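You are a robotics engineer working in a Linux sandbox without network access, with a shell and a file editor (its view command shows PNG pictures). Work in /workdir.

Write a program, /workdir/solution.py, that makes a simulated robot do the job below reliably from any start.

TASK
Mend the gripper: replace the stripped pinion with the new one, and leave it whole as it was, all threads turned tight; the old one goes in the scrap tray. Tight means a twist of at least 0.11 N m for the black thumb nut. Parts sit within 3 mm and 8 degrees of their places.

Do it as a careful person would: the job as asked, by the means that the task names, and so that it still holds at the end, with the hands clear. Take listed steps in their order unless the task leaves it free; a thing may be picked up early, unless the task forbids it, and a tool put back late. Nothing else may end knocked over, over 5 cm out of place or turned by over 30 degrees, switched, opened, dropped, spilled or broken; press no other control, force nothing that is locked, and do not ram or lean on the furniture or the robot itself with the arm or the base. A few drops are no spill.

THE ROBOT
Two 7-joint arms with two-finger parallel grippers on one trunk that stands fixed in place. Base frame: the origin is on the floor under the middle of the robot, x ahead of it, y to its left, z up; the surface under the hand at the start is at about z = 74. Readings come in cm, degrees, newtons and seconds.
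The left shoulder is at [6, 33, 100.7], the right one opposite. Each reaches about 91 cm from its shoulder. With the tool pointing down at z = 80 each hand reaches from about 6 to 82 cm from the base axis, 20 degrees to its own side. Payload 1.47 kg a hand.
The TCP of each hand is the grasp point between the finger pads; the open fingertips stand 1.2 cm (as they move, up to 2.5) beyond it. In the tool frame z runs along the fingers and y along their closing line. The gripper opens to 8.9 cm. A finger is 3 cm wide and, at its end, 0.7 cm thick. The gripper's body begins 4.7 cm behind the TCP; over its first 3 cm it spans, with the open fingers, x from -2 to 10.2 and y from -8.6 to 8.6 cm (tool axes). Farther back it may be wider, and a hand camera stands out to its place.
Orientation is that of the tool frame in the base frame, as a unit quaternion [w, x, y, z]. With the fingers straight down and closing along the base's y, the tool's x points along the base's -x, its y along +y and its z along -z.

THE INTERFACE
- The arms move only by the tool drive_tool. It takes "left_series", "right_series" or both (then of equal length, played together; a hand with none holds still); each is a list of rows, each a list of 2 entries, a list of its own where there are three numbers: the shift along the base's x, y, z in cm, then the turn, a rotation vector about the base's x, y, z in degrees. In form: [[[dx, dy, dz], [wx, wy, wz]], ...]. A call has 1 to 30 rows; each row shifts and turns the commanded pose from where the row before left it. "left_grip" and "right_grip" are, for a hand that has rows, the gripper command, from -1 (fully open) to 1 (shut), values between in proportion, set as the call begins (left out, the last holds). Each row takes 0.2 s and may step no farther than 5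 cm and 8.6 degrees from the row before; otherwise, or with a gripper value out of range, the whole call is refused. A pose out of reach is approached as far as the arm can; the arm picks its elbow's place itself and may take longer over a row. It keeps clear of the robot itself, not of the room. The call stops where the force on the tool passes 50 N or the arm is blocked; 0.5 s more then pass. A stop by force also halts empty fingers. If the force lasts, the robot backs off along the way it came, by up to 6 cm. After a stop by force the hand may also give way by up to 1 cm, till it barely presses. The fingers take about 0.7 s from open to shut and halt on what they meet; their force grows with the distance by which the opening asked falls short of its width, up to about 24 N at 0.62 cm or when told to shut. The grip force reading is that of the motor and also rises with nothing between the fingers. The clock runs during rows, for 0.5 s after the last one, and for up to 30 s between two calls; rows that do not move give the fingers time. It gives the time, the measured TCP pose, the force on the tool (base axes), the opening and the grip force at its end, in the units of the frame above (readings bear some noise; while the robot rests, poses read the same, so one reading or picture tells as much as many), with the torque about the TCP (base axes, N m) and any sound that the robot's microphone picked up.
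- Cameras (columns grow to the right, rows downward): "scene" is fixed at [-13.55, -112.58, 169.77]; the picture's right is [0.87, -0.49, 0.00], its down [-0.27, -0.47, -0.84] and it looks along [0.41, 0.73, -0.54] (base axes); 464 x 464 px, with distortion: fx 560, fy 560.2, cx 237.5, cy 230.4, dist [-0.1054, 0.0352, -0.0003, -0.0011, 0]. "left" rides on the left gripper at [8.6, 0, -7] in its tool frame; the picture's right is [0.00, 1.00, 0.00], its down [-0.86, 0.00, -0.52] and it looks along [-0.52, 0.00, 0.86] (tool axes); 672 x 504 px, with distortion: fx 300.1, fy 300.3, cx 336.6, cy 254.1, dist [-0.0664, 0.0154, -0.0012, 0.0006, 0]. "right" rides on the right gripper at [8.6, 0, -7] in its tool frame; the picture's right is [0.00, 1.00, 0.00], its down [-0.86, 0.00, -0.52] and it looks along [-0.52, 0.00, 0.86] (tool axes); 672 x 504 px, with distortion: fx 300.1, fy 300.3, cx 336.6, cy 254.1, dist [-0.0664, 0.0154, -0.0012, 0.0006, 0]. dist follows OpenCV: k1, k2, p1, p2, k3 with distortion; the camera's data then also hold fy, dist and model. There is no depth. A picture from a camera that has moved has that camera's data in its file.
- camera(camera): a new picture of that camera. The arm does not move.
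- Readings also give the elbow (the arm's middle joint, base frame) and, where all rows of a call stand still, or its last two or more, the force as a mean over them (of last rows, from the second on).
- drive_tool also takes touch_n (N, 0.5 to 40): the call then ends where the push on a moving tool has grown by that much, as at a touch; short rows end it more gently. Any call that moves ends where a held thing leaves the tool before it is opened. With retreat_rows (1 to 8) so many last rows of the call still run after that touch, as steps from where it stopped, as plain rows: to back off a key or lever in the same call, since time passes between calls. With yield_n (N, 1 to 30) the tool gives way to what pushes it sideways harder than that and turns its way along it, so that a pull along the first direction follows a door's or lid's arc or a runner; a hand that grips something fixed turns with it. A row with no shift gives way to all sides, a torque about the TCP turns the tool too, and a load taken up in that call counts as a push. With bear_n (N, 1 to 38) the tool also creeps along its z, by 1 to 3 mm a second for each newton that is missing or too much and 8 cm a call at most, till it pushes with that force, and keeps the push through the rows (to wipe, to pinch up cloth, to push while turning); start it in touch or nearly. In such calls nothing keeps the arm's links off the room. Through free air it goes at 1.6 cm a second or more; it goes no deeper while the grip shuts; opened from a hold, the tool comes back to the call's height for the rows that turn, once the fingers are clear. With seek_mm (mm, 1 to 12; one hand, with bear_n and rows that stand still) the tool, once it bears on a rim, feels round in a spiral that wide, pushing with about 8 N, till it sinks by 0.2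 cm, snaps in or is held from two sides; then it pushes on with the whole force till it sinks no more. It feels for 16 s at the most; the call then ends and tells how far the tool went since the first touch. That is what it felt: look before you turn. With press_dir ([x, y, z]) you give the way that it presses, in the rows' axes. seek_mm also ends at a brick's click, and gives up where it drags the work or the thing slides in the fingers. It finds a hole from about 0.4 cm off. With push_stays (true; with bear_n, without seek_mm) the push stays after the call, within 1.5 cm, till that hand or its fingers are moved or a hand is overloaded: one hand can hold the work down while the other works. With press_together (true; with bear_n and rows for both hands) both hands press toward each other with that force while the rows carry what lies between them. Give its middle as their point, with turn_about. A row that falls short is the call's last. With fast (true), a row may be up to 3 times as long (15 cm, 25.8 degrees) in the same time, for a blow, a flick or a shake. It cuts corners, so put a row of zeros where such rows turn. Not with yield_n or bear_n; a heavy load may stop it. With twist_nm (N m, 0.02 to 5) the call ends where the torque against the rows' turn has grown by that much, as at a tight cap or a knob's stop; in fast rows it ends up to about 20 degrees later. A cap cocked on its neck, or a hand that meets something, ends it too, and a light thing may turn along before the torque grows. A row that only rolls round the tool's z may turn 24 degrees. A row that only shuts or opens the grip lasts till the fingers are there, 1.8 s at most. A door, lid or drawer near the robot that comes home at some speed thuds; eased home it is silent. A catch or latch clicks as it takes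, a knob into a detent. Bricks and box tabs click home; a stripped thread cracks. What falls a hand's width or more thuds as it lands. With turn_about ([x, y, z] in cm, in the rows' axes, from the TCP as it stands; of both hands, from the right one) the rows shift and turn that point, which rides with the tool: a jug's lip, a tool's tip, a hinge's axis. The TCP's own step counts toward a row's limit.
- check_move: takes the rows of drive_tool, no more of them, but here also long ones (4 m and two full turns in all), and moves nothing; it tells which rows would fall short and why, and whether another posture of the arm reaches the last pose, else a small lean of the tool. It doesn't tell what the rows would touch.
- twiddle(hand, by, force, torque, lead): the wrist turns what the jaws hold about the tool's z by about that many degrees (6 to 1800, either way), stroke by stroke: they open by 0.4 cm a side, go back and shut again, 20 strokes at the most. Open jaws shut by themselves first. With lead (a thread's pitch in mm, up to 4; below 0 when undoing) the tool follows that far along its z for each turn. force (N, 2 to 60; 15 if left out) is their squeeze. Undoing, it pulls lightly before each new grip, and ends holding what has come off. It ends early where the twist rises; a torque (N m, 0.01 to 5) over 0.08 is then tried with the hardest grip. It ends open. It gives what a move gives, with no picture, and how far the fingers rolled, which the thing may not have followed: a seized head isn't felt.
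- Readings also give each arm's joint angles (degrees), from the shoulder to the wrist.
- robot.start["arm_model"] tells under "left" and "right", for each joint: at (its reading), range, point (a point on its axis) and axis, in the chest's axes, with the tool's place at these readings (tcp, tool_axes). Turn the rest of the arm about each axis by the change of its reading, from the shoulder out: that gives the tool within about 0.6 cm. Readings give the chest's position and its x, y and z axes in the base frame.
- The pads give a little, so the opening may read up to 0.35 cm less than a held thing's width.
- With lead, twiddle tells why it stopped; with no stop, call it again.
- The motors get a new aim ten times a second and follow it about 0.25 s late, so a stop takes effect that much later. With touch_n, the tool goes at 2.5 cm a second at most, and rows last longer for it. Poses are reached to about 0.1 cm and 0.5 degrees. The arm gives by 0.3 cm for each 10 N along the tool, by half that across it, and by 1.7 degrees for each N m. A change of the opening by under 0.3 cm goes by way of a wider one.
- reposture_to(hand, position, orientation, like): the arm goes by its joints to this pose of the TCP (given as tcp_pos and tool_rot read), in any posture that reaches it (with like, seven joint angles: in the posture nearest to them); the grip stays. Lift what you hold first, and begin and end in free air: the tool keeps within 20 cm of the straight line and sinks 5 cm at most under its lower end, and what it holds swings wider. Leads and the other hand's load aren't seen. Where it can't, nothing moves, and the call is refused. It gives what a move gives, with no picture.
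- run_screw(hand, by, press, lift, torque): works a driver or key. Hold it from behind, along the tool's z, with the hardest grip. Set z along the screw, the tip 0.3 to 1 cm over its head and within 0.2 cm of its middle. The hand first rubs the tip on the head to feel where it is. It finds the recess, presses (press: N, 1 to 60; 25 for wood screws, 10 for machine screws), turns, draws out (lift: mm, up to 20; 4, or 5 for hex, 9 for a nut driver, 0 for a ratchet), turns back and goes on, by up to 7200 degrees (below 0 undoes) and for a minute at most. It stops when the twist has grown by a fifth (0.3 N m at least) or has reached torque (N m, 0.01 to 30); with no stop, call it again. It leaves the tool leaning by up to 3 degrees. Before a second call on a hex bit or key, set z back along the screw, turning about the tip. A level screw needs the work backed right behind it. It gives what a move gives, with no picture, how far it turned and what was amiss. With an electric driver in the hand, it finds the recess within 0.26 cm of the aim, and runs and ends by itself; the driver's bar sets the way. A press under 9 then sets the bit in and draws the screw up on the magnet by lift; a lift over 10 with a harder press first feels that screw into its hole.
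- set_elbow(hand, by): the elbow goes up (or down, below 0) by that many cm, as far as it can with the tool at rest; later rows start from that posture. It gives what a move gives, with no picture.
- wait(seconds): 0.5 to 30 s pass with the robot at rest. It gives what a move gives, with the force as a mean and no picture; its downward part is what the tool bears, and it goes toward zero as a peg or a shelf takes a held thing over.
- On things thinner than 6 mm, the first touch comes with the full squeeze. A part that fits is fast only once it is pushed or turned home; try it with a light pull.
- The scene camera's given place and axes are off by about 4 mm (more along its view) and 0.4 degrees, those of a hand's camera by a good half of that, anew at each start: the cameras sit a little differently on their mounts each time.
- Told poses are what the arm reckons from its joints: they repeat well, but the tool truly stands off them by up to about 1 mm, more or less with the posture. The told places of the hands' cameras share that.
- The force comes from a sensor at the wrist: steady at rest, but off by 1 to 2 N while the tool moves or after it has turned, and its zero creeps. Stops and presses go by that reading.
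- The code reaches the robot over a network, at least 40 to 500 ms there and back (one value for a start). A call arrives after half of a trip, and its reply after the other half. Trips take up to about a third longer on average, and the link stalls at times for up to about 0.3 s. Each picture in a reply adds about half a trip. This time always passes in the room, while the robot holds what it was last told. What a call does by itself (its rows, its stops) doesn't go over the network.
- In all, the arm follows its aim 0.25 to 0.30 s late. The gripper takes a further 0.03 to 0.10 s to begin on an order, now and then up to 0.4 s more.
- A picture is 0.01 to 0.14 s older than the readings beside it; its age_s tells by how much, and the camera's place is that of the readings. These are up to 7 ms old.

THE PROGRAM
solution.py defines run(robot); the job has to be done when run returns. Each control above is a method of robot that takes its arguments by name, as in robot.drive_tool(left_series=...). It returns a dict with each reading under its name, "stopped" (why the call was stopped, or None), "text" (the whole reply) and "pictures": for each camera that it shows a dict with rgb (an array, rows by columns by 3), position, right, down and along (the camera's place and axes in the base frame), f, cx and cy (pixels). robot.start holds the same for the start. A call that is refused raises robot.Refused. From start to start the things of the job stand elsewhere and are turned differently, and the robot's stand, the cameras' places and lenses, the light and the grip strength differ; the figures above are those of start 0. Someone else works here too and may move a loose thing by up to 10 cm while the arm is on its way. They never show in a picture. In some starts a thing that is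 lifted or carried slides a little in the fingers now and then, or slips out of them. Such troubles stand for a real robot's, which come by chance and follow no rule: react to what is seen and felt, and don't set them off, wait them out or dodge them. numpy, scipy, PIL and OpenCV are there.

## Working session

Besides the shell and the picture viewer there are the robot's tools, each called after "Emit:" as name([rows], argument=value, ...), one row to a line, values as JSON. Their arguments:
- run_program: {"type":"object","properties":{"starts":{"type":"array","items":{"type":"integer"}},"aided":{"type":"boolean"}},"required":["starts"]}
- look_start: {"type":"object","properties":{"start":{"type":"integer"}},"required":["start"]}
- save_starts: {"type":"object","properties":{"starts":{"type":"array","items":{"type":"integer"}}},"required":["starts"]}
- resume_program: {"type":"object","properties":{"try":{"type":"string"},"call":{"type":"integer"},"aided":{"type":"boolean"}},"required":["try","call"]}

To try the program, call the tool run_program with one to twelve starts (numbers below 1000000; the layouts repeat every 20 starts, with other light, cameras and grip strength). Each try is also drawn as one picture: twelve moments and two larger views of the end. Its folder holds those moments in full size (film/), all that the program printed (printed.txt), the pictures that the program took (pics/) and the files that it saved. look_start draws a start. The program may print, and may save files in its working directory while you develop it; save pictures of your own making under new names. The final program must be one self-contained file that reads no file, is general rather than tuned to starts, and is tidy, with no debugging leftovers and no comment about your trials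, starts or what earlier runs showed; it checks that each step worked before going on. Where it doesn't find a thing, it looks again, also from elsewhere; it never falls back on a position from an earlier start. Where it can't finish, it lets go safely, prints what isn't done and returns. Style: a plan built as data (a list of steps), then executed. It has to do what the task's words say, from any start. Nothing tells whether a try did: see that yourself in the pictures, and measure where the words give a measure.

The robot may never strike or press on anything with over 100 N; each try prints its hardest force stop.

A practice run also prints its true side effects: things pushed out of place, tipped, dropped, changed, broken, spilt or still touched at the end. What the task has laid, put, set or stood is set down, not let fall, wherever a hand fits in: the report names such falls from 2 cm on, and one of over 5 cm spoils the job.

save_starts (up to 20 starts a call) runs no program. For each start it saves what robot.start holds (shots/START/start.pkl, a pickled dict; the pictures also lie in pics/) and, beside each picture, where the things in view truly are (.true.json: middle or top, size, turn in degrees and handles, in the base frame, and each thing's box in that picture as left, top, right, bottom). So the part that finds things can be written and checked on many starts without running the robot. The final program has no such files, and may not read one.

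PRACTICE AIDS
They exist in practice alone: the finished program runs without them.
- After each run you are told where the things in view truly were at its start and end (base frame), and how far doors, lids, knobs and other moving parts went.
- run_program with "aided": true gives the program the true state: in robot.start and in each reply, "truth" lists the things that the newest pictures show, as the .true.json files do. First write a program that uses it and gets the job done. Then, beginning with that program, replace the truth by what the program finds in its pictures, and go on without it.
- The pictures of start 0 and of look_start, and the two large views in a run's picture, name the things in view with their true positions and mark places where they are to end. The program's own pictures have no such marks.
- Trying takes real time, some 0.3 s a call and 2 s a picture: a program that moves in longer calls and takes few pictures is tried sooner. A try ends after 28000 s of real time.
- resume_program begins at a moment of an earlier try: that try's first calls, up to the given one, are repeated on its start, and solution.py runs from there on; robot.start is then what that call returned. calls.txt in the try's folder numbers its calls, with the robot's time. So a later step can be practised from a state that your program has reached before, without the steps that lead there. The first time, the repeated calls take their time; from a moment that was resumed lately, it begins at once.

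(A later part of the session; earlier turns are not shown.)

Emit:
run_program(starts=[20,21,22,24,27,29,30,31,33,34,35,38], aided=true)

```text
start 20: the program ran to its end; ended at 723 s after 286 calls; force stops 0; side effects: wj grip body is still touched; picture: runs/021_start20/film.png
truly, at the start (base frame, cm): new pinion middle [55.7, 26.4, 76.0], turned 147.0 degrees; grey gear cover middle [48.0, 8.0, 80.6], turned -90.0 degrees; white toothed rack middle [46.2, 6.7, 80.2], turned -90.0 degrees; orange gripper finger middle [47.3, 4.6, 83.7], turned -90.0 degrees; black thumb nut middle [50.3, 3.2, 80.8], turned -90.0 degrees; orange gripper finger middle [48.7, 11.4, 83.7], turned 90.0 degrees; black thumb nut middle [45.7, 12.8, 80.8], turned -90.0 degrees; stripped pinion middle [48.0, 7.9, 80.2], turned -90.0 degrees; scrap tray top [46.5, -14.5, 75.2], turned -90.0 degrees; scrap tray middle [46.5, -14.5, 75.9], turned -90.0 degrees; teal gripper body middle [48.0, 8.0, 77.8], turned -90.0 degrees; grey work mat middle [44.5, 8.0, 74.9], turned -90.0 degrees; gripper leaflet middle [79.7, 2.3, 87.3], turned -95.0 degrees
truly, at the end (base frame, cm): new pinion middle [55.7, 26.5, 76.0], turned 147.0 degrees; grey gear cover middle [48.4, 8.0, 80.6], turned -90.0 degrees; white toothed rack middle [46.5, 6.8, 80.2], turned -90.0 degrees; white toothed rack middle [50.3, 9.2, 80.2], turned 90.0 degrees; orange gripper finger middle [47.7, 4.7, 83.7], turned -90.0 degrees; black thumb nut middle [50.7, 3.2, 80.8], turned -90.0 degrees; orange gripper finger middle [37.6, 15.2, 78.2], turned 1.0 degrees; black thumb nut middle [46.1, 12.8, 80.8], turned 110.0 degrees; stripped pinion middle [48.4, 7.9, 80.2], turned -96.0 degrees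; teal gripper body middle [48.4, 8.0, 77.8], turned -90.0 degrees; grey work mat middle [44.5, 8.1, 74.9], turned -90.0 degrees; scrap tray middle [46.5, -14.4, 75.9], turned -90.0 degrees; gripper leaflet middle [79.7, 2.3, 87.3], turned -95.0 degrees
CASE nut
While trying to lay 0: the left nut was laid on its side
While trying to fit and tighten the left nut: the left nut is not tight yet
While trying to fit and tighten the left nut: the left nut is not tight yet
SystemError: time

start 21: the program ran to its end; ended at 722 s after 406 calls; force stops 0; side effects: none; picture: runs/021_start21/film.png
truly, at the start (base frame, cm): new pinion middle [42.2, 17.2, 76.0], turned 171.0 degrees; grey gear cover middle [48.0, 3.0, 80.6], turned -90.0 degrees; orange gripper finger middle [47.3, -0.4, 83.7], turned -90.0 degrees; black thumb nut middle [50.3, -1.8, 80.8], turned -90.0 degrees; orange gripper finger middle [48.7, 6.4, 83.7], turned 90.0 degrees; black thumb nut middle [45.7, 7.8, 80.8], turned -90.0 degrees; stripped pinion middle [48.0, 2.9, 80.2], turned -90.0 degrees; scrap tray top [46.5, -19.5, 75.2], turned -90.0 degrees; scrap tray middle [46.5, -19.5, 75.9], turned -90.0 degrees; teal gripper body middle [48.0, 3.0, 77.8], turned -90.0 degrees; grey work mat middle [44.5, 3.0, 74.9], turned -90.0 degrees
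truly, at the end (base frame, cm): new pinion middle [42.2, 17.2, 76.0], turned 171.0 degrees; grey gear cover middle [48.0, 3.0, 80.6], turned -90.0 degrees; orange gripper finger middle [47.3, -0.4, 83.7], turned -90.0 degrees; black thumb nut middle [50.3, -1.8, 80.8], turned -90.0 degrees; orange gripper finger middle [48.7, 6.4, 83.7], turned 90.0 degrees; black thumb nut middle [45.7, 7.8, 80.8], turned -90.0 degrees; scrap tray top [46.5, -19.5, 75.2], turned -90.0 degrees; scrap tray middle [46.5, -19.5, 75.9], turned -90.0 degrees; teal gripper body middle [48.0, 3.0, 77.8], turned -90.0 degrees
CASE nut
While trying to calibrate the right camera: the pictures of the gripper do not agree
While trying to calibrate the right camera: the new pinion cannot be found
While trying to calibrate the right camera: the new pinion cannot be found
While trying to calibrate the right camera: the new pinion cannot be found
SystemError: time

start 22: the program ran to its end; ended at 721 s after 302 calls; force stops 0; side effects: wj grip body is still touched; picture: runs/021_start22/film.png
truly, at the start (base frame, cm): new pinion middle [34.4, 9.7, 76.0], turned -76.0 degrees; grey gear cover middle [43.0, 3.0, 80.6], turned -90.0 degrees; white toothed rack middle [41.2, 1.7, 80.2], turned -90.0 degrees; white toothed rack middle [44.8, 4.3, 80.2], turned 90.0 degrees; orange gripper finger middle [42.3, -0.4, 83.7], turned -90.0 degrees; black thumb nut middle [45.3, -1.8, 80.8], turned -90.0 degrees; orange gripper finger middle [43.7, 6.4, 83.7], turned 90.0 degrees; black thumb nut middle [40.7, 7.8, 80.8], turned -90.0 degrees; stripped pinion middle [43.0, 2.9, 80.2], turned -90.0 degrees; scrap tray top [41.5, -19.5, 75.2], turned -90.0 degrees;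 teal gripper body middle [43.0, 3.0, 77.8], turned -90.0 degrees; grey work mat middle [39.5, 3.0, 74.9], turned -90.0 degrees; scrap tray middle [41.5, -19.5, 75.9], turned -90.0 degrees; gripper leaflet middle [74.8, 0.5, 87.3], turned -74.0 degrees
truly, at the end (base frame, cm): new pinion middle [34.4, 9.8, 76.0], turned -76.0 degrees; grey gear cover middle [43.3, 3.0, 80.6], turned -89.0 degrees; white toothed rack middle [41.5, 1.7, 80.2], turned -90.0 degrees; white toothed rack middle [45.2, 4.1, 80.2], turned 91.0 degrees; orange gripper finger middle [42.6, -0.4, 83.7], turned -90.0 degrees; black thumb nut middle [45.7, -1.8, 80.8], turned -89.0 degrees; orange gripper finger middle [26.6, 9.9, 78.2], turned 0.0 degrees; black thumb nut middle [40.9, 7.7, 80.8], turned -84.0 degrees; stripped pinion middle [43.3, 2.8, 80.2], turned -93.0 degrees; scrap tray top [41.5, -19.4, 75.2], turned -90.0 degrees; teal gripper body middle [43.3, 3.0, 77.8], turned -89.0 degrees; grey work mat middle [39.5, 3.1, 74.9], turned -90.0 degrees; scrap tray middle [41.5, -19.4, 75.9], turned -90.0 degrees; gripper leaflet middle [74.8, 0.5, 87.3], turned -74.0 degrees
CASE nut
While trying to lay 0: the left nut was laid on its side
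While trying to fit and tighten the left nut: the left nut is not tight yet
While trying to fit and tighten the left nut: the left nut is not tight yet
SystemError: time

start 24: the program ran to its end; ended at 722 s after 326 calls; force stops 0; side effects: wj grip body is still touched; wj grip nut1 is still touched; picture: runs/021_start24/film.png
truly, at the start (base frame, cm): new pinion middle [51.4, 23.0, 76.0], turned 118.0 degrees; grey gear cover middle [43.0, 8.0, 80.6], turned -90.0 degrees; white toothed rack middle [41.1, 6.7, 80.2], turned -90.0 degrees; orange gripper finger middle [42.3, 4.6, 83.7], turned -90.0 degrees; black thumb nut middle [45.3, 3.2, 80.8], turned -90.0 degrees; orange gripper finger middle [43.7, 11.4, 83.7], turned 90.0 degrees; black thumb nut middle [40.7, 12.8, 80.8], turned -90.0 degrees; stripped pinion middle [43.0, 7.9, 80.2], turned -90.0 degrees; scrap tray top [54.6, 6.9, 75.2], turned 105.0 degrees; teal gripper body middle [43.0, 8.0, 77.8], turned -90.0 degrees; grey work mat middle [39.5, 8.0, 74.9], turned -90.0 degrees; scrap tray middle [54.6, 6.9, 75.9], turned 105.0 degrees
truly, at the end (base frame, cm): new pinion middle [51.4, 23.1, 76.0], turned 118.0 degrees; grey gear cover middle [43.2, 7.8, 80.6], turned -89.0 degrees; white toothed rack middle [41.3, 6.5, 80.2], turned -90.0 degrees; white toothed rack middle [45.1, 9.1, 80.2], turned 91.0 degrees; orange gripper finger middle [42.5, 4.5, 83.7], turned -90.0 degrees; black thumb nut middle [45.5, 3.1, 80.8], turned -89.0 degrees; orange gripper finger middle [32.0, 15.2, 78.2], turned 0.0 degrees; black thumb nut middle [40.8, 12.7, 80.8], turned 156.0 degrees; stripped pinion middle [43.2, 7.7, 80.2], turned -92.0 degrees; scrap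 tray top [54.6, 7.0, 75.2], turned 105.0 degrees; teal gripper body middle [43.2, 7.8, 77.8], turned -89.0 degrees; grey work mat middle [39.5, 8.1, 74.9], turned -90.0 degrees; scrap tray middle [54.6, 7.0, 75.9], turned 105.0 degrees; gripper leaflet middle [76.4, 4.5, 87.3], turned -94.0 degrees
CASE nut
While trying to lay 0: the left nut was laid on its side
While trying to fit and tighten the left nut: the left nut is not between the fingers as it should be
While trying to fit and tighten the left nut: the left nut is not tight yet
SystemError: time

start 27: the program ran to its end; ended at 723 s after 303 calls; force stops 0; side effects: wj grip body is still touched; picture: runs/021_start27/film.png
truly, at the start (base frame, cm): new pinion middle [50.5, 8.1, 76.0], turned -146.0 degrees; grey gear cover middle [58.0, 3.0, 80.6], turned -90.0 degrees; orange gripper finger middle [57.3, -0.4, 83.7], turned -90.0 degrees; black thumb nut middle [60.3, -1.8, 80.8], turned -90.0 degrees; orange gripper finger middle [58.7, 6.4, 83.7], turned 90.0 degrees; black thumb nut middle [55.7, 7.8, 80.8], turned -90.0 degrees; stripped pinion middle [58.0, 2.9, 80.2], turned -90.0 degrees; scrap tray top [68.6, -4.2, 75.2], turned 89.0 degrees; teal gripper body middle [58.0, 3.0, 77.8], turned -90.0 degrees; grey work mat middle [54.5, 3.0, 74.9], turned -90.0 degrees; scrap tray middle [68.6, -4.2, 75.9], turned 89.0 degrees
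truly, at the end (base frame, cm): new pinion middle [50.5, 8.2, 76.0], turned -146.0 degrees; grey gear cover middle [58.8, 2.9, 80.6], turned -90.0 degrees; white toothed rack middle [56.9, 1.6, 80.2], turned -90.0 degrees; white toothed rack middle [60.7, 4.0, 80.2], turned 90.0 degrees; orange gripper finger middle [58.0, -0.5, 83.7], turned -90.0 degrees; black thumb nut middle [61.0, -1.9, 80.8], turned -90.0 degrees; orange gripper finger middle [42.9, 9.8, 78.2], turned 0.0 degrees; black thumb nut middle [56.4, 7.7, 80.8], turned 111.0 degrees; stripped pinion middle [58.7, 2.7, 80.2], turned -93.0 degrees; scrap tray top [68.6, -4.1, 75.2], turned 89.0 degrees; teal gripper body middle [58.8, 2.9, 77.8], turned -90.0 degrees; grey work mat middle [54.5, 3.1, 74.9], turned -90.0 degrees; scrap tray middle [68.6, -4.1, 75.9], turned 89.0 degrees; gripper leaflet middle [89.0, -1.1, 87.3], turned -82.0 degrees
CASE nut
While trying to lay 0: the left nut was laid on its side
While trying to fit and tighten the left nut: the left nut is not tight yet
While trying to fit and tighten the left nut: the left nut is not tight yet
While trying to fit and tighten the left nut: the left nut is not tight yet
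SystemError: time

start 29: the program ran to its end; ended at 722 s after 330 calls; force stops 0; side effects: none; picture: runs/021_start29/film.png
truly, at the start (base frame, cm): new pinion middle [32.8, 20.6, 76.0], turned 5.0 degrees; grey gear cover middle [43.0, 13.0, 80.6], turned -90.0 degrees; white toothed rack middle [41.2, 11.7, 80.2], turned -90.0 degrees; orange gripper finger middle [42.3, 9.6, 83.7], turned -90.0 degrees; black thumb nut middle [45.3, 8.2, 80.8], turned -90.0 degrees; orange gripper finger middle [43.7, 16.4, 83.7], turned 90.0 degrees; black thumb nut middle [40.7, 17.8, 80.8], turned -90.0 degrees; stripped pinion middle [43.0, 12.9, 80.2], turned -90.0 degrees; scrap tray top [41.5, -9.5, 75.2], turned -90.0 degrees; scrap tray middle [41.5, -9.5, 75.9], turned -90.0 degrees; teal gripper body middle [43.0, 13.0, 77.8], turned -90.0 degrees; grey work mat middle [39.5, 13.0, 74.9], turned -90.0 degrees
truly, at the end (base frame, cm): new pinion middle [32.8, 20.6, 76.0], turned 5.0 degrees; grey gear cover middle [43.0, 13.1, 80.6], turned -89.0 degrees; white toothed rack middle [41.1, 11.8, 80.2], turned -89.0 degrees; white toothed rack middle [44.9, 14.3, 80.2], turned 91.0 degrees; orange gripper finger middle [42.3, 9.7, 83.7], turned -89.0 degrees; orange gripper finger middle [33.0, 32.0, 75.3], turned -90.0 degrees; black thumb nut middle [40.7, 17.9, 80.8], turned -89.0 degrees; stripped pinion middle [43.0, 12.9, 80.2], turned -90.0 degrees; scrap tray middle [41.5, -9.5, 75.9], turned -90.0 degrees; teal gripper body middle [43.0, 13.1, 77.8], turned -89.0 degrees; grey work mat middle [39.5, 13.0, 74.9], turned -90.0 degrees
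CASE finger
While trying to lay 0: the left finger was laid on its side
While trying to lay 1: the left finger was laid on its side
While trying to press on the left finger: the left finger is not where it was
SystemError: time

start 30: the program ran to its end; ended at 380 s after 154 calls; force stops 0; side effects: none; picture: runs/021_start30/film.png
truly, at the start (base frame, cm): new pinion middle [46.0, -5.5, 76.0], turned 75.0 degrees; grey gear cover middle [53.0, -2.0, 80.6], turned -90.0 degrees; white toothed rack middle [51.2, -3.3, 80.2], turned -90.0 degrees; orange gripper finger middle [52.3, -5.4, 83.7], turned -90.0 degrees; black thumb nut middle [55.3, -6.8, 80.8], turned -90.0 degrees; orange gripper finger middle [53.7, 1.4, 83.7], turned 90.0 degrees; black thumb nut middle [50.7, 2.8, 80.8], turned -90.0 degrees; stripped pinion middle [53.0, -2.1, 80.2], turned -90.0 degrees; scrap tray top [51.5, -24.5, 75.2], turned -90.0 degrees; teal gripper body middle [53.0, -2.0, 77.8], turned -90.0 degrees; grey work mat middle [49.5, -2.0, 74.9], turned -90.0 degrees; scrap tray middle [51.5, -24.5, 75.9], turned -90.0 degrees; gripper leaflet middle [78.9, -6.6, 87.3], turned -89.0 degrees
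truly, at the end (base frame, cm): new pinion middle [41.1, 5.7, 76.0], turned -63.0 degrees; grey gear cover middle [53.0, -2.0, 80.6], turned -90.0 degrees; orange gripper finger middle [52.3, -5.4, 83.7], turned -90.0 degrees; black thumb nut middle [55.3, -6.8, 80.8], turned -90.0 degrees; orange gripper finger middle [53.7, 1.4, 83.7], turned 90.0 degrees; black thumb nut middle [50.7, 2.8, 80.8], turned -90.0 degrees; stripped pinion middle [53.0, -2.1, 80.2], turned -90.0 degrees; scrap tray top [51.5, -24.5, 75.2], turned -90.0 degrees; scrap tray middle [51.5, -24.5, 75.9], turned -90.0 degrees
CASE pinion
While trying to lay 0: the new pinion was laid on its side
While trying to lay 1: the new pinion was laid on its side
The gripper is mended and the stripped pinion is in the scrap tray.

start 31: the program ran to its end; ended at 721 s after 324 calls; force stops 0; side effects: none; picture: runs/021_start31/film.png
truly, at the start (base frame, cm): new pinion middle [50.5, 3.4, 76.0], turned 32.0 degrees; grey gear cover middle [43.0, 3.0, 80.6], turned -90.0 degrees; white toothed rack middle [41.2, 1.7, 80.2], turned -90.0 degrees; white toothed rack middle [44.8, 4.3, 80.2], turned 90.0 degrees; orange gripper finger middle [42.3, -0.4, 83.7], turned -90.0 degrees; black thumb nut middle [45.3, -1.8, 80.8], turned -90.0 degrees; orange gripper finger middle [43.7, 6.4, 83.7], turned 90.0 degrees; black thumb nut middle [40.7, 7.8, 80.8], turned -90.0 degrees; stripped pinion middle [43.0, 2.9, 80.2], turned -90.0 degrees; scrap tray top [31.0, 9.8, 75.2], turned -92.0 degrees; teal gripper body middle [43.0, 3.0, 77.8], turned -90.0 degrees; grey work mat middle [39.5, 3.0, 74.9], turned -90.0 degrees; scrap tray middle [31.0, 9.8, 75.9], turned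 -92.0 degrees; gripper leaflet middle [74.6, 1.9, 87.3], turned -71.0 degrees
truly, at the end (base frame, cm): new pinion middle [50.5, 3.4, 76.0], turned 32.0 degrees; grey gear cover middle [43.0, 3.1, 80.6], turned -90.0 degrees; white toothed rack middle [41.1, 1.8, 80.2], turned -90.0 degrees; white toothed rack middle [44.9, 4.3, 80.2], turned 90.0 degrees; orange gripper finger middle [42.3, -0.3, 83.7], turned -90.0 degrees; black thumb nut middle [45.3, -1.7, 80.8], turned -90.0 degrees; orange gripper finger middle [33.1, 25.7, 75.3], turned -90.0 degrees; black thumb nut middle [40.7, 7.9, 80.8], turned -90.0 degrees; stripped pinion middle [43.0, 3.0, 80.2], turned -94.0 degrees; scrap tray top [31.0, 9.8, 75.2], turned -93.0 degrees; teal gripper body middle [43.0, 3.1, 77.8], turned -90.0 degrees; grey work mat middle [39.5, 3.0, 74.9], turned -90.0 degrees; scrap tray middle [31.0, 9.8, 75.9], turned -93.0 degrees; gripper leaflet middle [74.6, 1.9, 87.3], turned -71.0 degrees
CASE finger
While trying to lay 0: the left finger was laid on its side
While trying to lay 1: the left finger is not where it was
While trying to lay 1: the left finger has slipped from the hand
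SystemError: time

start 33: the program ran to its end; ended at 430 s after 212 calls; force stops 0; side effects: none; picture: runs/021_start33/film.png
truly, at the start (base frame, cm): new pinion middle [63.5, 2.3, 76.0], turned 154.0 degrees; grey gear cover middle [53.0, 8.0, 80.6], turned -90.0 degrees; orange gripper finger middle [52.3, 4.6, 83.7], turned -90.0 degrees; black thumb nut middle [55.3, 3.2, 80.8], turned -90.0 degrees; orange gripper finger middle [53.7, 11.4, 83.7], turned 90.0 degrees; black thumb nut middle [50.7, 12.8, 80.8], turned -90.0 degrees; stripped pinion middle [53.0, 7.9, 80.2], turned -90.0 degrees; scrap tray top [51.5, -14.5, 75.2], turned -90.0 degrees; scrap tray middle [51.5, -14.5, 75.9], turned -90.0 degrees; teal gripper body middle [53.0, 8.0, 77.8], turned -90.0 degrees; grey work mat middle [49.5, 8.0, 74.9], turned -90.0 degrees
truly, at the end (base frame, cm): new pinion middle [63.5, 2.3, 76.0], turned 154.0 degrees; grey gear cover middle [52.7, 8.4, 80.6], turned -90.0 degrees; white toothed rack middle [50.9, 7.0, 80.2], turned -90.0 degrees; white toothed rack middle [54.6, 10.0, 80.2], turned 90.0 degrees; orange gripper finger middle [52.0, 4.9, 83.7], turned -90.0 degrees; black thumb nut middle [55.0, 3.6, 80.8], turned -90.0 degrees; orange gripper finger middle [53.5, 12.1, 83.7], turned 90.0 degrees; black thumb nut middle [50.5, 13.2, 80.8], turned -90.0 degrees; stripped pinion middle [52.8, 8.3, 80.2], turned -83.0 degrees; scrap tray top [51.5, -14.5, 75.2], turned -90.0 degrees; scrap tray middle [51.5, -14.5, 75.9], turned -90.0 degrees; teal gripper body middle [52.7, 8.4, 77.8], turned -90.0 degrees; grey work mat middle [49.5, 8.0, 74.9], turned -90.0 degrees
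CASE finger
While trying to lay 0: the left finger was laid on its side
While trying to lay 1: the left finger was laid on its side
The gripper is mended and the stripped pinion is in the scrap tray.

start 34: the program ran to its end; ended at 724 s after 317 calls; force stops 0; side effects: wj grip body is still touched; wj grip nut1 is still touched; picture: runs/021_start34/film.png
truly, at the start (base frame, cm): new pinion middle [47.1, 34.1, 76.0], turned 76.0 degrees; grey gear cover middle [43.0, 13.0, 80.6], turned -90.0 degrees; white toothed rack middle [41.1, 11.7, 80.2], turned -90.0 degrees; white toothed rack middle [44.8, 14.3, 80.2], turned 90.0 degrees; orange gripper finger middle [42.3, 9.6, 83.7], turned -90.0 degrees; black thumb nut middle [45.3, 8.2, 80.8], turned -90.0 degrees; orange gripper finger middle [43.7, 16.4, 83.7], turned 90.0 degrees; black thumb nut middle [40.7, 17.8, 80.8], turned -90.0 degrees; stripped pinion middle [43.0, 12.9, 80.2], turned -90.0 degrees; scrap tray top [41.5, -9.5, 75.2], turned -90.0 degrees; scrap tray middle [41.5, -9.5, 75.9], turned -90.0 degrees; teal gripper body middle [43.0, 13.0, 77.8], turned -90.0 degrees; grey work mat middle [39.5, 13.0, 74.9], turned -90.0 degrees
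truly, at the end (base frame, cm): grey gear cover middle [43.3, 12.8, 80.6], turned -90.0 degrees; white toothed rack middle [41.4, 11.5, 80.2], turned -91.0 degrees; white toothed rack middle [45.2, 14.0, 80.2], turned 89.0 degrees; orange gripper finger middle [42.5, 9.4, 83.7], turned -91.0 degrees; black thumb nut middle [45.5, 8.0, 80.8], turned -90.0 degrees; orange gripper finger middle [32.2, 19.7, 78.2], turned 2.0 degrees; black thumb nut middle [41.1, 17.6, 80.8], turned 158.0 degrees; stripped pinion middle [43.3, 12.6, 80.2], turned -93.0 degrees; scrap tray top [41.6, -9.5, 75.2], turned -90.0 degrees; teal gripper body middle [43.3, 12.8, 77.8], turned -90.0 degrees; grey work mat middle [39.5, 13.0, 74.9], turned -90.0 degrees; scrap tray middle [41.6, -9.5, 75.9], turned -90.0 degrees; gripper leaflet middle [76.5, 5.3, 87.3], turned -76.0 degrees
CASE nut
While trying to lay 0: the left nut was laid on its side
While trying to lay 0: the left nut is not between the fingers as it should be
While trying to fit and tighten the left nut: the left nut is not between the fingers as it should be
SystemError: time

start 35: the program ran to its end; ended at 721 s after 329 calls; force stops 0; side effects: wj grip body is still touched; picture: runs/021_start35/film.png
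truly, at the start (base frame, cm): new pinion middle [48.5, 19.7, 76.0], turned -106.0 degrees; grey gear cover middle [43.0, -2.0, 80.6], turned -90.0 degrees; white toothed rack middle [41.2, -3.3, 80.2], turned -90.0 degrees; white toothed rack middle [44.8, -0.7, 80.2], turned 90.0 degrees; orange gripper finger middle [42.3, -5.4, 83.7], turned -90.0 degrees; black thumb nut middle [45.3, -6.8, 80.8], turned -90.0 degrees; orange gripper finger middle [43.7, 1.4, 83.7], turned 90.0 degrees; black thumb nut middle [40.7, 2.8, 80.8], turned -90.0 degrees; stripped pinion middle [43.0, -2.1, 80.2], turned -90.0 degrees; scrap tray top [41.5, -24.5, 75.2], turned -90.0 degrees; teal gripper body middle [43.0, -2.0, 77.8], turned -90.0 degrees; scrap tray middle [41.5, -24.5, 75.9], turned -90.0 degrees; grey work mat middle [39.5, -2.0, 74.9], turned -90.0 degrees; gripper leaflet middle [71.7, -7.7, 87.3], turned -81.0 degrees
truly, at the end (base frame, cm): grey gear cover middle [43.4, -2.2, 80.6], turned -89.0 degrees; white toothed rack middle [41.6, -3.3, 80.2], turned -89.0 degrees; white toothed rack middle [45.3, -1.0, 80.2], turned 91.0 degrees; orange gripper finger middle [42.8, -5.4, 83.7], turned -89.0 degrees; black thumb nut middle [45.8, -6.9, 80.8], turned -89.0 degrees; orange gripper finger middle [32.1, 5.4, 78.2], turned 1.0 degrees; black thumb nut middle [41.1, 2.6, 80.8], turned -112.0 degrees; stripped pinion middle [43.4, -2.3, 80.2], turned -96.0 degrees; scrap tray top [41.5, -24.4, 75.2], turned -90.0 degrees; teal gripper body middle [43.4, -2.2, 77.8], turned -89.0 degrees; grey work mat middle [39.5, -1.9, 74.9], turned -90.0 degrees; scrap tray middle [41.5, -24.4, 75.9], turned -90.0 degrees; gripper leaflet middle [71.7, -7.7,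 87.3], turned -81.0 degrees
CASE nut
While trying to lay 0: the left nut was laid on its side
While trying to fit and tighten the left nut: the left nut is not tight yet
While trying to fit and tighten the left nut: the left nut is not tight yet
SystemError: time

start 38: the program ran to its end; ended at 124 s after 70 calls; force stops 0; side effects: none; picture: runs/021_start38/film.png
truly, at the start (base frame, cm): new pinion middle [67.1, 0.3, 76.0], turned -56.0 degrees; grey gear cover middle [58.0, 3.0, 80.6], turned -90.0 degrees; white toothed rack middle [56.2, 1.7, 80.2], turned -90.0 degrees; orange gripper finger middle [57.3, -0.4, 83.7], turned -90.0 degrees; black thumb nut middle [60.3, -1.8, 80.8], turned -90.0 degrees; orange gripper finger middle [58.7, 6.4, 83.7], turned 90.0 degrees; black thumb nut middle [55.7, 7.8, 80.8], turned -90.0 degrees; stripped pinion middle [58.0, 2.9, 80.2], turned -90.0 degrees; scrap tray top [56.5, -19.5, 75.2], turned -90.0 degrees; scrap tray middle [56.5, -19.5, 75.9], turned -90.0 degrees; teal gripper body middle [58.0, 3.0, 77.8], turned -90.0 degrees; grey work mat middle [54.5, 3.0, 74.9], turned -90.0 degrees
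truly, at the end (base frame, cm): new pinion middle [67.1, 0.3, 76.0], turned -56.0 degrees; grey gear cover middle [58.0, 3.0, 80.6], turned -90.0 degrees; white toothed rack middle [56.2, 1.7, 80.2], turned -90.0 degrees; white toothed rack middle [59.8, 4.3, 80.2], turned 90.0 degrees; orange gripper finger middle [57.3, -0.4, 83.7], turned -90.0 degrees; black thumb nut middle [60.3, -1.8, 80.8], turned -90.0 degrees; orange gripper finger middle [58.7, 6.4, 83.7], turned 90.0 degrees; black thumb nut middle [55.7, 7.8, 80.8], turned -90.0 degrees; stripped pinion middle [58.0, 2.9, 80.2], turned -90.0 degrees; scrap tray top [56.5, -19.5, 75.2], turned -90.0 degrees; teal gripper body middle [58.0, 3.0, 77.8], turned -90.0 degrees; grey work mat middle [54.5, 3.0, 74.9], turned -90.0 degrees; gripper leaflet middle [89.1, -4.3, 87.3], turned -101.0 degrees; scrap tray middle [56.5, -19.5, 75.9], turned -90.0 degrees
CASE finger
While trying to calibrate the right camera: the right arm fell short of its goal
While trying to calibrate the right camera: the left arm fell short of its goal
While trying to calibrate the right camera: the left arm fell short of its goal
While trying to calibrate the right camera: the left arm fell short of its goal
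While trying to calibrate the right camera: the left arm fell short of its goal
While trying to calibrate the right camera: the left arm fell short of its goal
While trying to calibrate the right camera: the left arm fell short of its goal
While trying to calibrate the right camera: the left arm fell short of its goal
Not done: calibrate the right camera; calibrate the left camera; find the tray and the new pinion; pull off the left finger; lay 0; lay 1; press on the left finger; take the hands away.
While letting go: the left arm fell short of its goal
```

```bash
cd /workdir; ls; ls runs | tail -20; wc -l src/*.py
```

```text
a.txt
b.txt
build.py
cam.py
dev.py
ed.py
geomfit.py
geomfit_shapes.py
last.sh
lg.sh
lib0.py
mock.py
mont.py
mounts.pkl
o.png
o0.txt
pics
runs
scan.py
shots
skew.py
solution.py
src
src_013
src_015
src_021
stage.py
start0
t1.py
t10.py
t11.py
t2.py
t3.py
t4.py
t5.py
t6.py
t7.py
t8.py
t9.py
v
015_start5
015_start6
015_start8
016_start17
017_start17
018_start17
019_start17
020_start17
021_start20
021_start21
021_start22
021_start24
021_start27
021_start29
021_start30
021_start31
021_start33
021_start34
021_start35
021_start38
  168 src/a_geom.py
  108 src/b_parts.py
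  324 src/c_vision.py
  158 src/d_arm.py
  242 src/e_bench.py
  365 src/f_hands.py
  331 src/g_job.py
  103 src/z_debug.py
 1799 total
```

```bash
cd /workdir; cat src/g_job.py
```

```text
# ---------------------------------------------------------------- the steps of the job

TIGHTEN_TO = 0.11 + 0.05  # N m: what the task asks, and a margin for the scatter of the wrist's readings


class Mender(Rescuer):
    """The steps of the job. Each checks its outcome, raises Trouble if it is amiss, and can be begun again."""

    def find_gripper(self):
        """Find roughly where the first pictures agree on two orange fingers above a teal body."""
        pictures = self.robot.start["pictures"]
        views = [self.view(arm, pictures[arm.name]) for arm in self.arms.values()] + [View(pictures["scene"])]
        orange, teal = (chart(views, {colour: 1}, CELLS + UP * (self.mat_z + z), self.mat_points)[0] ** 3
                        for colour, z in (("orange", 7.5), ("teal", 4.5)))
        blades = [np.roll(cv2.blur(orange, (7, 7)), round(side * POST[1] / CELL), axis=0) for side in (1, -1)]
        score = blades[0] * blades[1] * cv2.blur(teal, (round(12 / CELL), round(16 / CELL)))
        if score.max() < 30:
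            raise Trouble("the gripper does not show in the first pictures")
        self.body.put(pose(CELLS.reshape(-1, 3)[score.argmax()] + UP * self.mat_z))
        self.body.lost = False

    def touch_mat(self, arm):
        free = cv2.distanceTransform(self.bare.astype(np.uint8), cv2.DIST_L2, 3) * CELL
        spots = CELLS[::3, ::3][free[::3, ::3] > 3.5] + UP * (self.mat_z + tip_length(1.8))
        for spot in spots[np.argsort(length(spots - self.body.at - [-10, 14 * arm.side, 0]))]:
            goal = pose(spot, arm.side * OUTWARD) @ DOWN
            if self.room(arm, [goal], FULL_GAP) > 1.5:
                break
        else:
            raise Trouble("there is no bare spot on the mat")
        self.travel(arm, raised(goal, 3.5))
        arm.grip(1.8)
        if arm.move(raised(goal, 0.6), pace=0.5, touch=4):
            arm.move(raised(goal, -1.5), pace=0.1, touch=2)
        z = arm.tool.at[2] - tip_length(1.8) - 0.03
        arm.shift(UP * 3.5)
        if abs(z - self.mat_z) > 0.35:
            self.bare[length((CELLS - spot)[..., :2]) < 4] = False
            raise Trouble("the hand came down on something other than the mat")
        self.mat_z = z

    def calibrate(self, side):
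        """Find how the hand's camera really sits, from pictures of the gripper taken from all sides."""
        arm, body = self.alone(side), self.body
        arm.mount.local = np.eye(4)
        views = self.look_round(arm, body.at, 15.7)
        seen = []
        for view in views:
            soft, turned = view.blurred(2.5), [body.pose @ pose(yaw=yaw) for yaw in (-3, 0, 3)]
            guesses = [T for z in np.linspace(-1.2, 1.2, 9)
                       for T in soft.sweep(body, turned, grid(1.2, 0.2) + z * UP, self.scene)[:1]]
            seen.append(best_fit([view], body, guesses, [0.3, 0.3, 0.3, 0.5, 0.5, 3], self.scene)[0])
        middle = np.median([T[:3, 3] for T in seen], axis=0)
        body.put(pose([*middle[:2], self.mat_z], np.median([yaw_of(T) for T in seen])))
        arm.move(body.pose @ end(side) @ pose([-2 * side, 8, 14], OUTWARD) @ DOWN)
        views.append(self.look(arm))
        shown = [body, self.cover, self.old_pinion, *self.nuts.values(), *self.fingers.values()]
        free = {arm.mount: [0.3, 0.3, 0.3, 0.4, 0.4, 0.4]}
        refine(views, free, shown, reaches=(12, 10, 8, 6, 5, 4))
        free[body] = [0.1, 0.1, 0.0, 0.2, 0.2, 0.5]
        free.update({finger: [0.1, 0.1, 0.03, 1, 2, 1] for finger in self.fingers.values()})
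        refine(views, free, shown, reaches=(4, 3, 3, 2, 2, 1.5, 1.5))
        if min(view.support(body, self.scene) for view in views) < SEEN:
            body.lost = True
            raise Trouble("the pictures of the gripper do not agree")
        self.map_mat(views)
        for part in (self.tray, self.new_pinion):
            part.lost = True
            self.identify(views, part)
        self.touch_mat(arm)
        body.local[2, 3] = self.mat_z
        refine(views, free, shown, reaches=(6, 4, 3, 2, 1.5, 1.5))

    def pull_finger(self, side):
        finger = self.fingers[side]
        if self.mounted(finger):
            arm = self.steadied(side)
            self.take(arm, finger)
            if not arm.shift(UP * 1.6, pace=0.12, touch=25):
                self.release(arm, self.body)
                raise Trouble(f"the {finger.name} does not come off")
            self.park(arm)

    def nut_stroke(self, arm):
        """The lowest and highest yaw of a stroke that suits the wrist and keeps clear of the other hand."""
        far = min(315, arm.side * arm.aim[3] + WRIST_LIMIT - arm.wrist)
        return sorted([arm.side * ACROSS, arm.side * far])

    def nut_grip(self, nut, rise):
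        """Where the TCP grips a nut that stands this far up its stud."""
        return carry(self.body.pose @ nut.seat, UP * (rise + nut.grip + tip_length(nut.width)))

    def reach_nut(self, arm, nut, stroke_end):
        """Put the open fingers round the nut, at one end of a stroke. Gives how far up its stud it stands."""
        self.approach(arm, nut)
        arm.move(pose(self.nut_grip(nut, 2.2), arm.aim[3]) @ DOWN)
        self.confirm(self.look(arm), self.body, nut)
        rise = float(np.clip(nut.offset[2], 0, THREAD_LENGTH))
        self.reach_down(arm, nut, pose(self.nut_grip(nut, rise), stroke_end(self.nut_stroke(arm))) @ DOWN)
        return rise

    def undo_nut(self, side):
        nut = self.nuts[side]
        if not self.mounted(nut):
            return
        arm = self.steadied(side)
        rise = self.reach_nut(arm, nut, min)
        while rise < 2 * THREAD_LENGTH:
            low, high = self.nut_stroke(arm)
            rise += THREAD_PITCH * (high - low) / 360
            grip = self.nut_grip(nut, min(rise, THREAD_LENGTH))
            arm.roll(high - arm.aim[3], gap=0)
            self.check_grip(arm, nut)
            if rise > THREAD_LENGTH + 0.03:
                if arm.shift(UP * 0.7, pace=0.1, touch=4):
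                    nut.put(pose(arm.tool.at - UP * (nut.grip + tip_length(nut.width))))
                    self.check_grip(arm, nut)
                    self.hold(arm, nut)
                    arm.shift(UP * 1.0)
                    return self.park(arm)
                arm.move(pose(grip, high) @ DOWN)
            arm.roll(low - arm.aim[3], gap=2.4, to=grip)
        raise Trouble(f"the {nut.name} does not come off")

    def lift_cover(self):
        if self.mounted(self.cover):
            arm = self.alone(-self.nearer(self.new_pinion.at))
            self.pick_up(arm, self.cover, ACROSS)
            self.park(arm)

    def scrap_pinion(self):
        pinion, tray = self.old_pinion, self.tray
        arm = self.alone(self.nearer(tray.at))
        self.pick_up(arm, pinion)

        def place(yaw):
            return pose([*tray.at[:2], self.mat_z + TRAY_FLOOR], yaw)

        def merit(yaw):
            goal = place(yaw) @ self.standing(arm)
            room = min(self.room(arm, [goal], pinion.opening, tray), 1.5)
            return 10 * arm.reaches(goal) + room - abs(arm.coordinates(goal)[3] - arm.aim[3]) / 300

        yaw = max(ALL_ROUND, key=merit)
        self.travel(arm, raised(place(yaw), 7) @ self.standing(arm))
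        self.confirm(self.look(arm), tray)
        self.set_down(arm, place(yaw))
        if not self.sight(self.look(arm), tray):
            pinion.lost = True
            self.lose(tray, "has been moved")
        pinion.put(pinion.pose, tray)

    def gauge_racks(self, arm):
        """Measure both racks. Gives how far out from its place each one stands."""
        self.travel(arm, level(self.body.pose) @ pose([0, 0, 12], arm.side * ACROSS) @ DOWN)
        arm.grip(FULL_GAP)
        self.confirm(self.look(arm), self.body, *self.racks.values())
        return [rack.offset[1] for rack in self.racks.values()]

    def centre_racks(self, arm):
        """Slide a rack that was gauged off its place back there, by closing the hand on its post."""
        for _ in range(4):
            rack = max(self.racks.values(), key=lambda rack: abs(rack.offset[1]))
            if abs(rack.offset[1]) < 0.14:
                return
            at = carry(self.body.pose @ end(rack.side), [POST[0] + 1.15, POST[1], COVER_TOP + 0.3 + tip_length(1)])
            arm.grip(1.6 + 2 * abs(rack.offset[1]))
            self.reach_down(arm, rack, pose(at, arm.aim[3]) @ DOWN)
            arm.grip(1.0)
            arm.grip(1.8)
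            arm.shift(UP * 3, pace=1.5)
            self.gauge_racks(arm)
        raise Trouble("the racks do not stay in their places")

    def fit_pinion(self):
        """Mesh the pinion with both racks in their places: it then has a tooth pointing at each."""
        pinion, arm = self.new_pinion, self.alone(self.nearer(self.new_pinion.at))
        if not self.mounted(pinion):
            self.gauge_racks(arm)
            self.centre_racks(arm)
            self.pick_up(arm, pinion)
            tooth = 360 / TEETH
            yaw = tooth * round((arm.side * (OUTWARD - tooth / 2) + yaw_of(DOWN @ pinion.local)) / tooth)
            mesh = np.degrees(np.mean([rack.offset[1] for rack in self.racks.values()]) / PITCH_RADIUS)
            self.insert(arm, lambda view: pinion.seat @ pose(yaw=yaw + mesh))
            arm.roll(-mesh)
            self.release(arm, self.body)
            self.rise_and_confirm(arm, pinion)
        if np.ptp(self.gauge_racks(arm)) > 0.3 or pinion.offset[2] > 0.2:
            self.pick_up(arm, pinion)
            self.park(arm)
            raise Trouble("the pinion does not mesh evenly with the racks")
        self.centre_racks(arm)

    def fit_cover(self):
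        cover = self.cover
        if not self.mounted(cover):
            arm = self.alone(1 if cover.at[1] > self.body.at[1] else -1)
            self.pick_up(arm, cover, ACROSS)
            yaw = 180 * round((ACROSS + yaw_of(DOWN @ cover.local)) / 180)
            self.insert(arm, lambda view: cover.seat @ pose(yaw=yaw))
            self.release(arm, self.body)
            self.rise_and_confirm(arm, cover)
        if cover.offset[2] > 0.2:
            self.lift_cover()
            raise Trouble("the cover does not go down on its seat")

    def screw_down(self, arm, nut):
        """Turn the nut on till three strokes, each from a fresh grip, have met the twist. Gives whether they did."""
        rise, firm = self.reach_nut(arm, nut, max), 0
        while rise > -0.3:
            start, (low, high) = arm.aim[3], self.nut_stroke(arm)
            pace = 23.5 if rise > 0.03 and not firm else 8
            if not arm.roll(low - start, gap=0, to=arm.aim[:3] - 0.1 * UP, pace=pace, twist_nm=TIGHTEN_TO):
                firm += 1
                if firm == 3:
                    return True
                arm.roll(max(low - arm.aim[3], -70), pace=3)
            self.check_grip(arm, nut)
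            rise -= THREAD_PITCH * (start - arm.aim[3]) / 360
            arm.roll(high - arm.aim[3], gap=2.4, to=self.nut_grip(nut, max(rise, 0) + 0.1))
        return False

    def fit_nut(self, side):
        nut, arm = self.nuts[side], self.steadied(side)
        if not self.mounted(nut):
            self.pick_up(arm, nut)
            yaw = OUTWARD + yaw_of(DOWN @ nut.local)
            self.insert(arm, lambda view: nut.seat @ pose(yaw=yaw))
            self.release(arm, self.body)
        tight = self.screw_down(arm, nut)
        arm.grip(nut.opening)
        self.rise_and_confirm(arm, nut)
        if nut.offset[2] > 0.2:
            self.undo_nut(side)
            raise Trouble(f"the {nut.name} does not run down its thread")
        if not tight:
            raise Trouble(f"the {nut.name} is not tight yet")

    def fit_finger(self, side):
        finger, rack, arm = self.fingers[side], self.racks[side], self.steadied(side)

        def over_post(view):
            if view:
                self.confirm(view, rack)
            top = carry(inverse(rack.seat) @ rack.local, UP * POST_HEIGHT)
            return finger.seat @ pose(top * [1, 1, 0])

        if self.mounted(finger):
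            self.take(arm, finger)
        else:
            self.pick_up(arm, finger)
            self.insert(arm, over_post)
        if "snap" not in arm.heard:
            arm.shift(UP * -(self.height_over_seat(finger) + 0.8), pace=0.1, touch=15)
        if "snap" not in arm.heard:
            if arm.shift(UP * 0.6, pace=0.06, touch=3):
                raise Trouble(f"the {finger.name} does not hold on its post")
            arm.shift(UP * -1.2, pace=0.1, touch=15)
        self.release(arm, self.body)
        self.rise_and_confirm(arm, finger)
        if finger.offset[2] > 0.25:
            raise Trouble(f"the {finger.name} is not down on its post")

    def inspect(self):
        """Measure the whole gripper from all sides. Slide its fingers back if they have moved along their slots."""
        views = self.look_round(self.alone(1), self.body.at, 15.7)
        parts = [*self.fingers.values(), *self.nuts.values(), self.cover, self.new_pinion]
        self.confirm(views[-1], self.body, *parts[:2])
        refine(views, {self.body: ON_MAT, **{part: part.play for part in parts}}, [self.body, *parts])
        outward = np.mean([finger.offset[1] for finger in parts[:2]])
        if abs(outward) > 0.18:
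            arm = self.steadied(1)
            self.take(arm, self.fingers[1])
            arm.shift(-outward * self.body.pose[:3, 1], pace=0.1, touch=6)
            self.release(arm, self.body)
            raise Trouble("the fingers had moved along their slots")
        for part in parts:
            if not self.mounted(part) or length(part.offset) > 0.3 or tilt_of(part.local) > 8:
                raise Trouble(f"the {part.name} is off its place")


LEFT, RIGHT = 1, -1
ATTEMPTS = 8
PLAN = [
    ("find the gripper", Mender.find_gripper),
    ("calibrate the right camera", Mender.calibrate, RIGHT),
    ("calibrate the left camera", Mender.calibrate, LEFT),
    ("find the tray and the new pinion", Mender.find_lost),
    ("pull off the left finger", Mender.pull_finger, LEFT),
    ("pull off the right finger", Mender.pull_finger, RIGHT),
    ("undo the right nut", Mender.undo_nut, RIGHT),
    ("undo the left nut", Mender.undo_nut, LEFT),
    ("lift off the cover", Mender.lift_cover),
    ("put the stripped pinion in the scrap tray", Mender.scrap_pinion),
    ("fit the new pinion", Mender.fit_pinion),
    ("fit the cover", Mender.fit_cover),
    ("fit and tighten the left nut", Mender.fit_nut, LEFT),
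    ("fit and tighten the right nut", Mender.fit_nut, RIGHT),
    ("press on the right finger", Mender.fit_finger, RIGHT),
    ("press on the left finger", Mender.fit_finger, LEFT),
    ("inspect the gripper", Mender.inspect),
    ("take the hands away", Mender.stand_clear),
]


def attempt(mender, name, action, *arguments):
    """Carry out one step, setting things right and beginning it again if it goes wrong."""
    for count in range(ATTEMPTS):
        try:
            if count:
                mender.recover()
            action(mender, *arguments)
            return True
        except Trouble as trouble:
            print(f"While trying to {name}: {trouble}")
    return False


def run(robot):
    mender = Mender(robot)
    for number, step in enumerate(PLAN):
        if not attempt(mender, *step):
            print("Not done: " + "; ".join(name for name, *_ in PLAN[number:]) + ".")
            for wind_up in (mender.free_hands, mender.stand_clear):
                try:
                    wind_up()
                except Trouble as trouble:
                    print(f"While letting go: {trouble}")
            return
    print("The gripper is mended and the stripped pinion is in the scrap tray.")
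```

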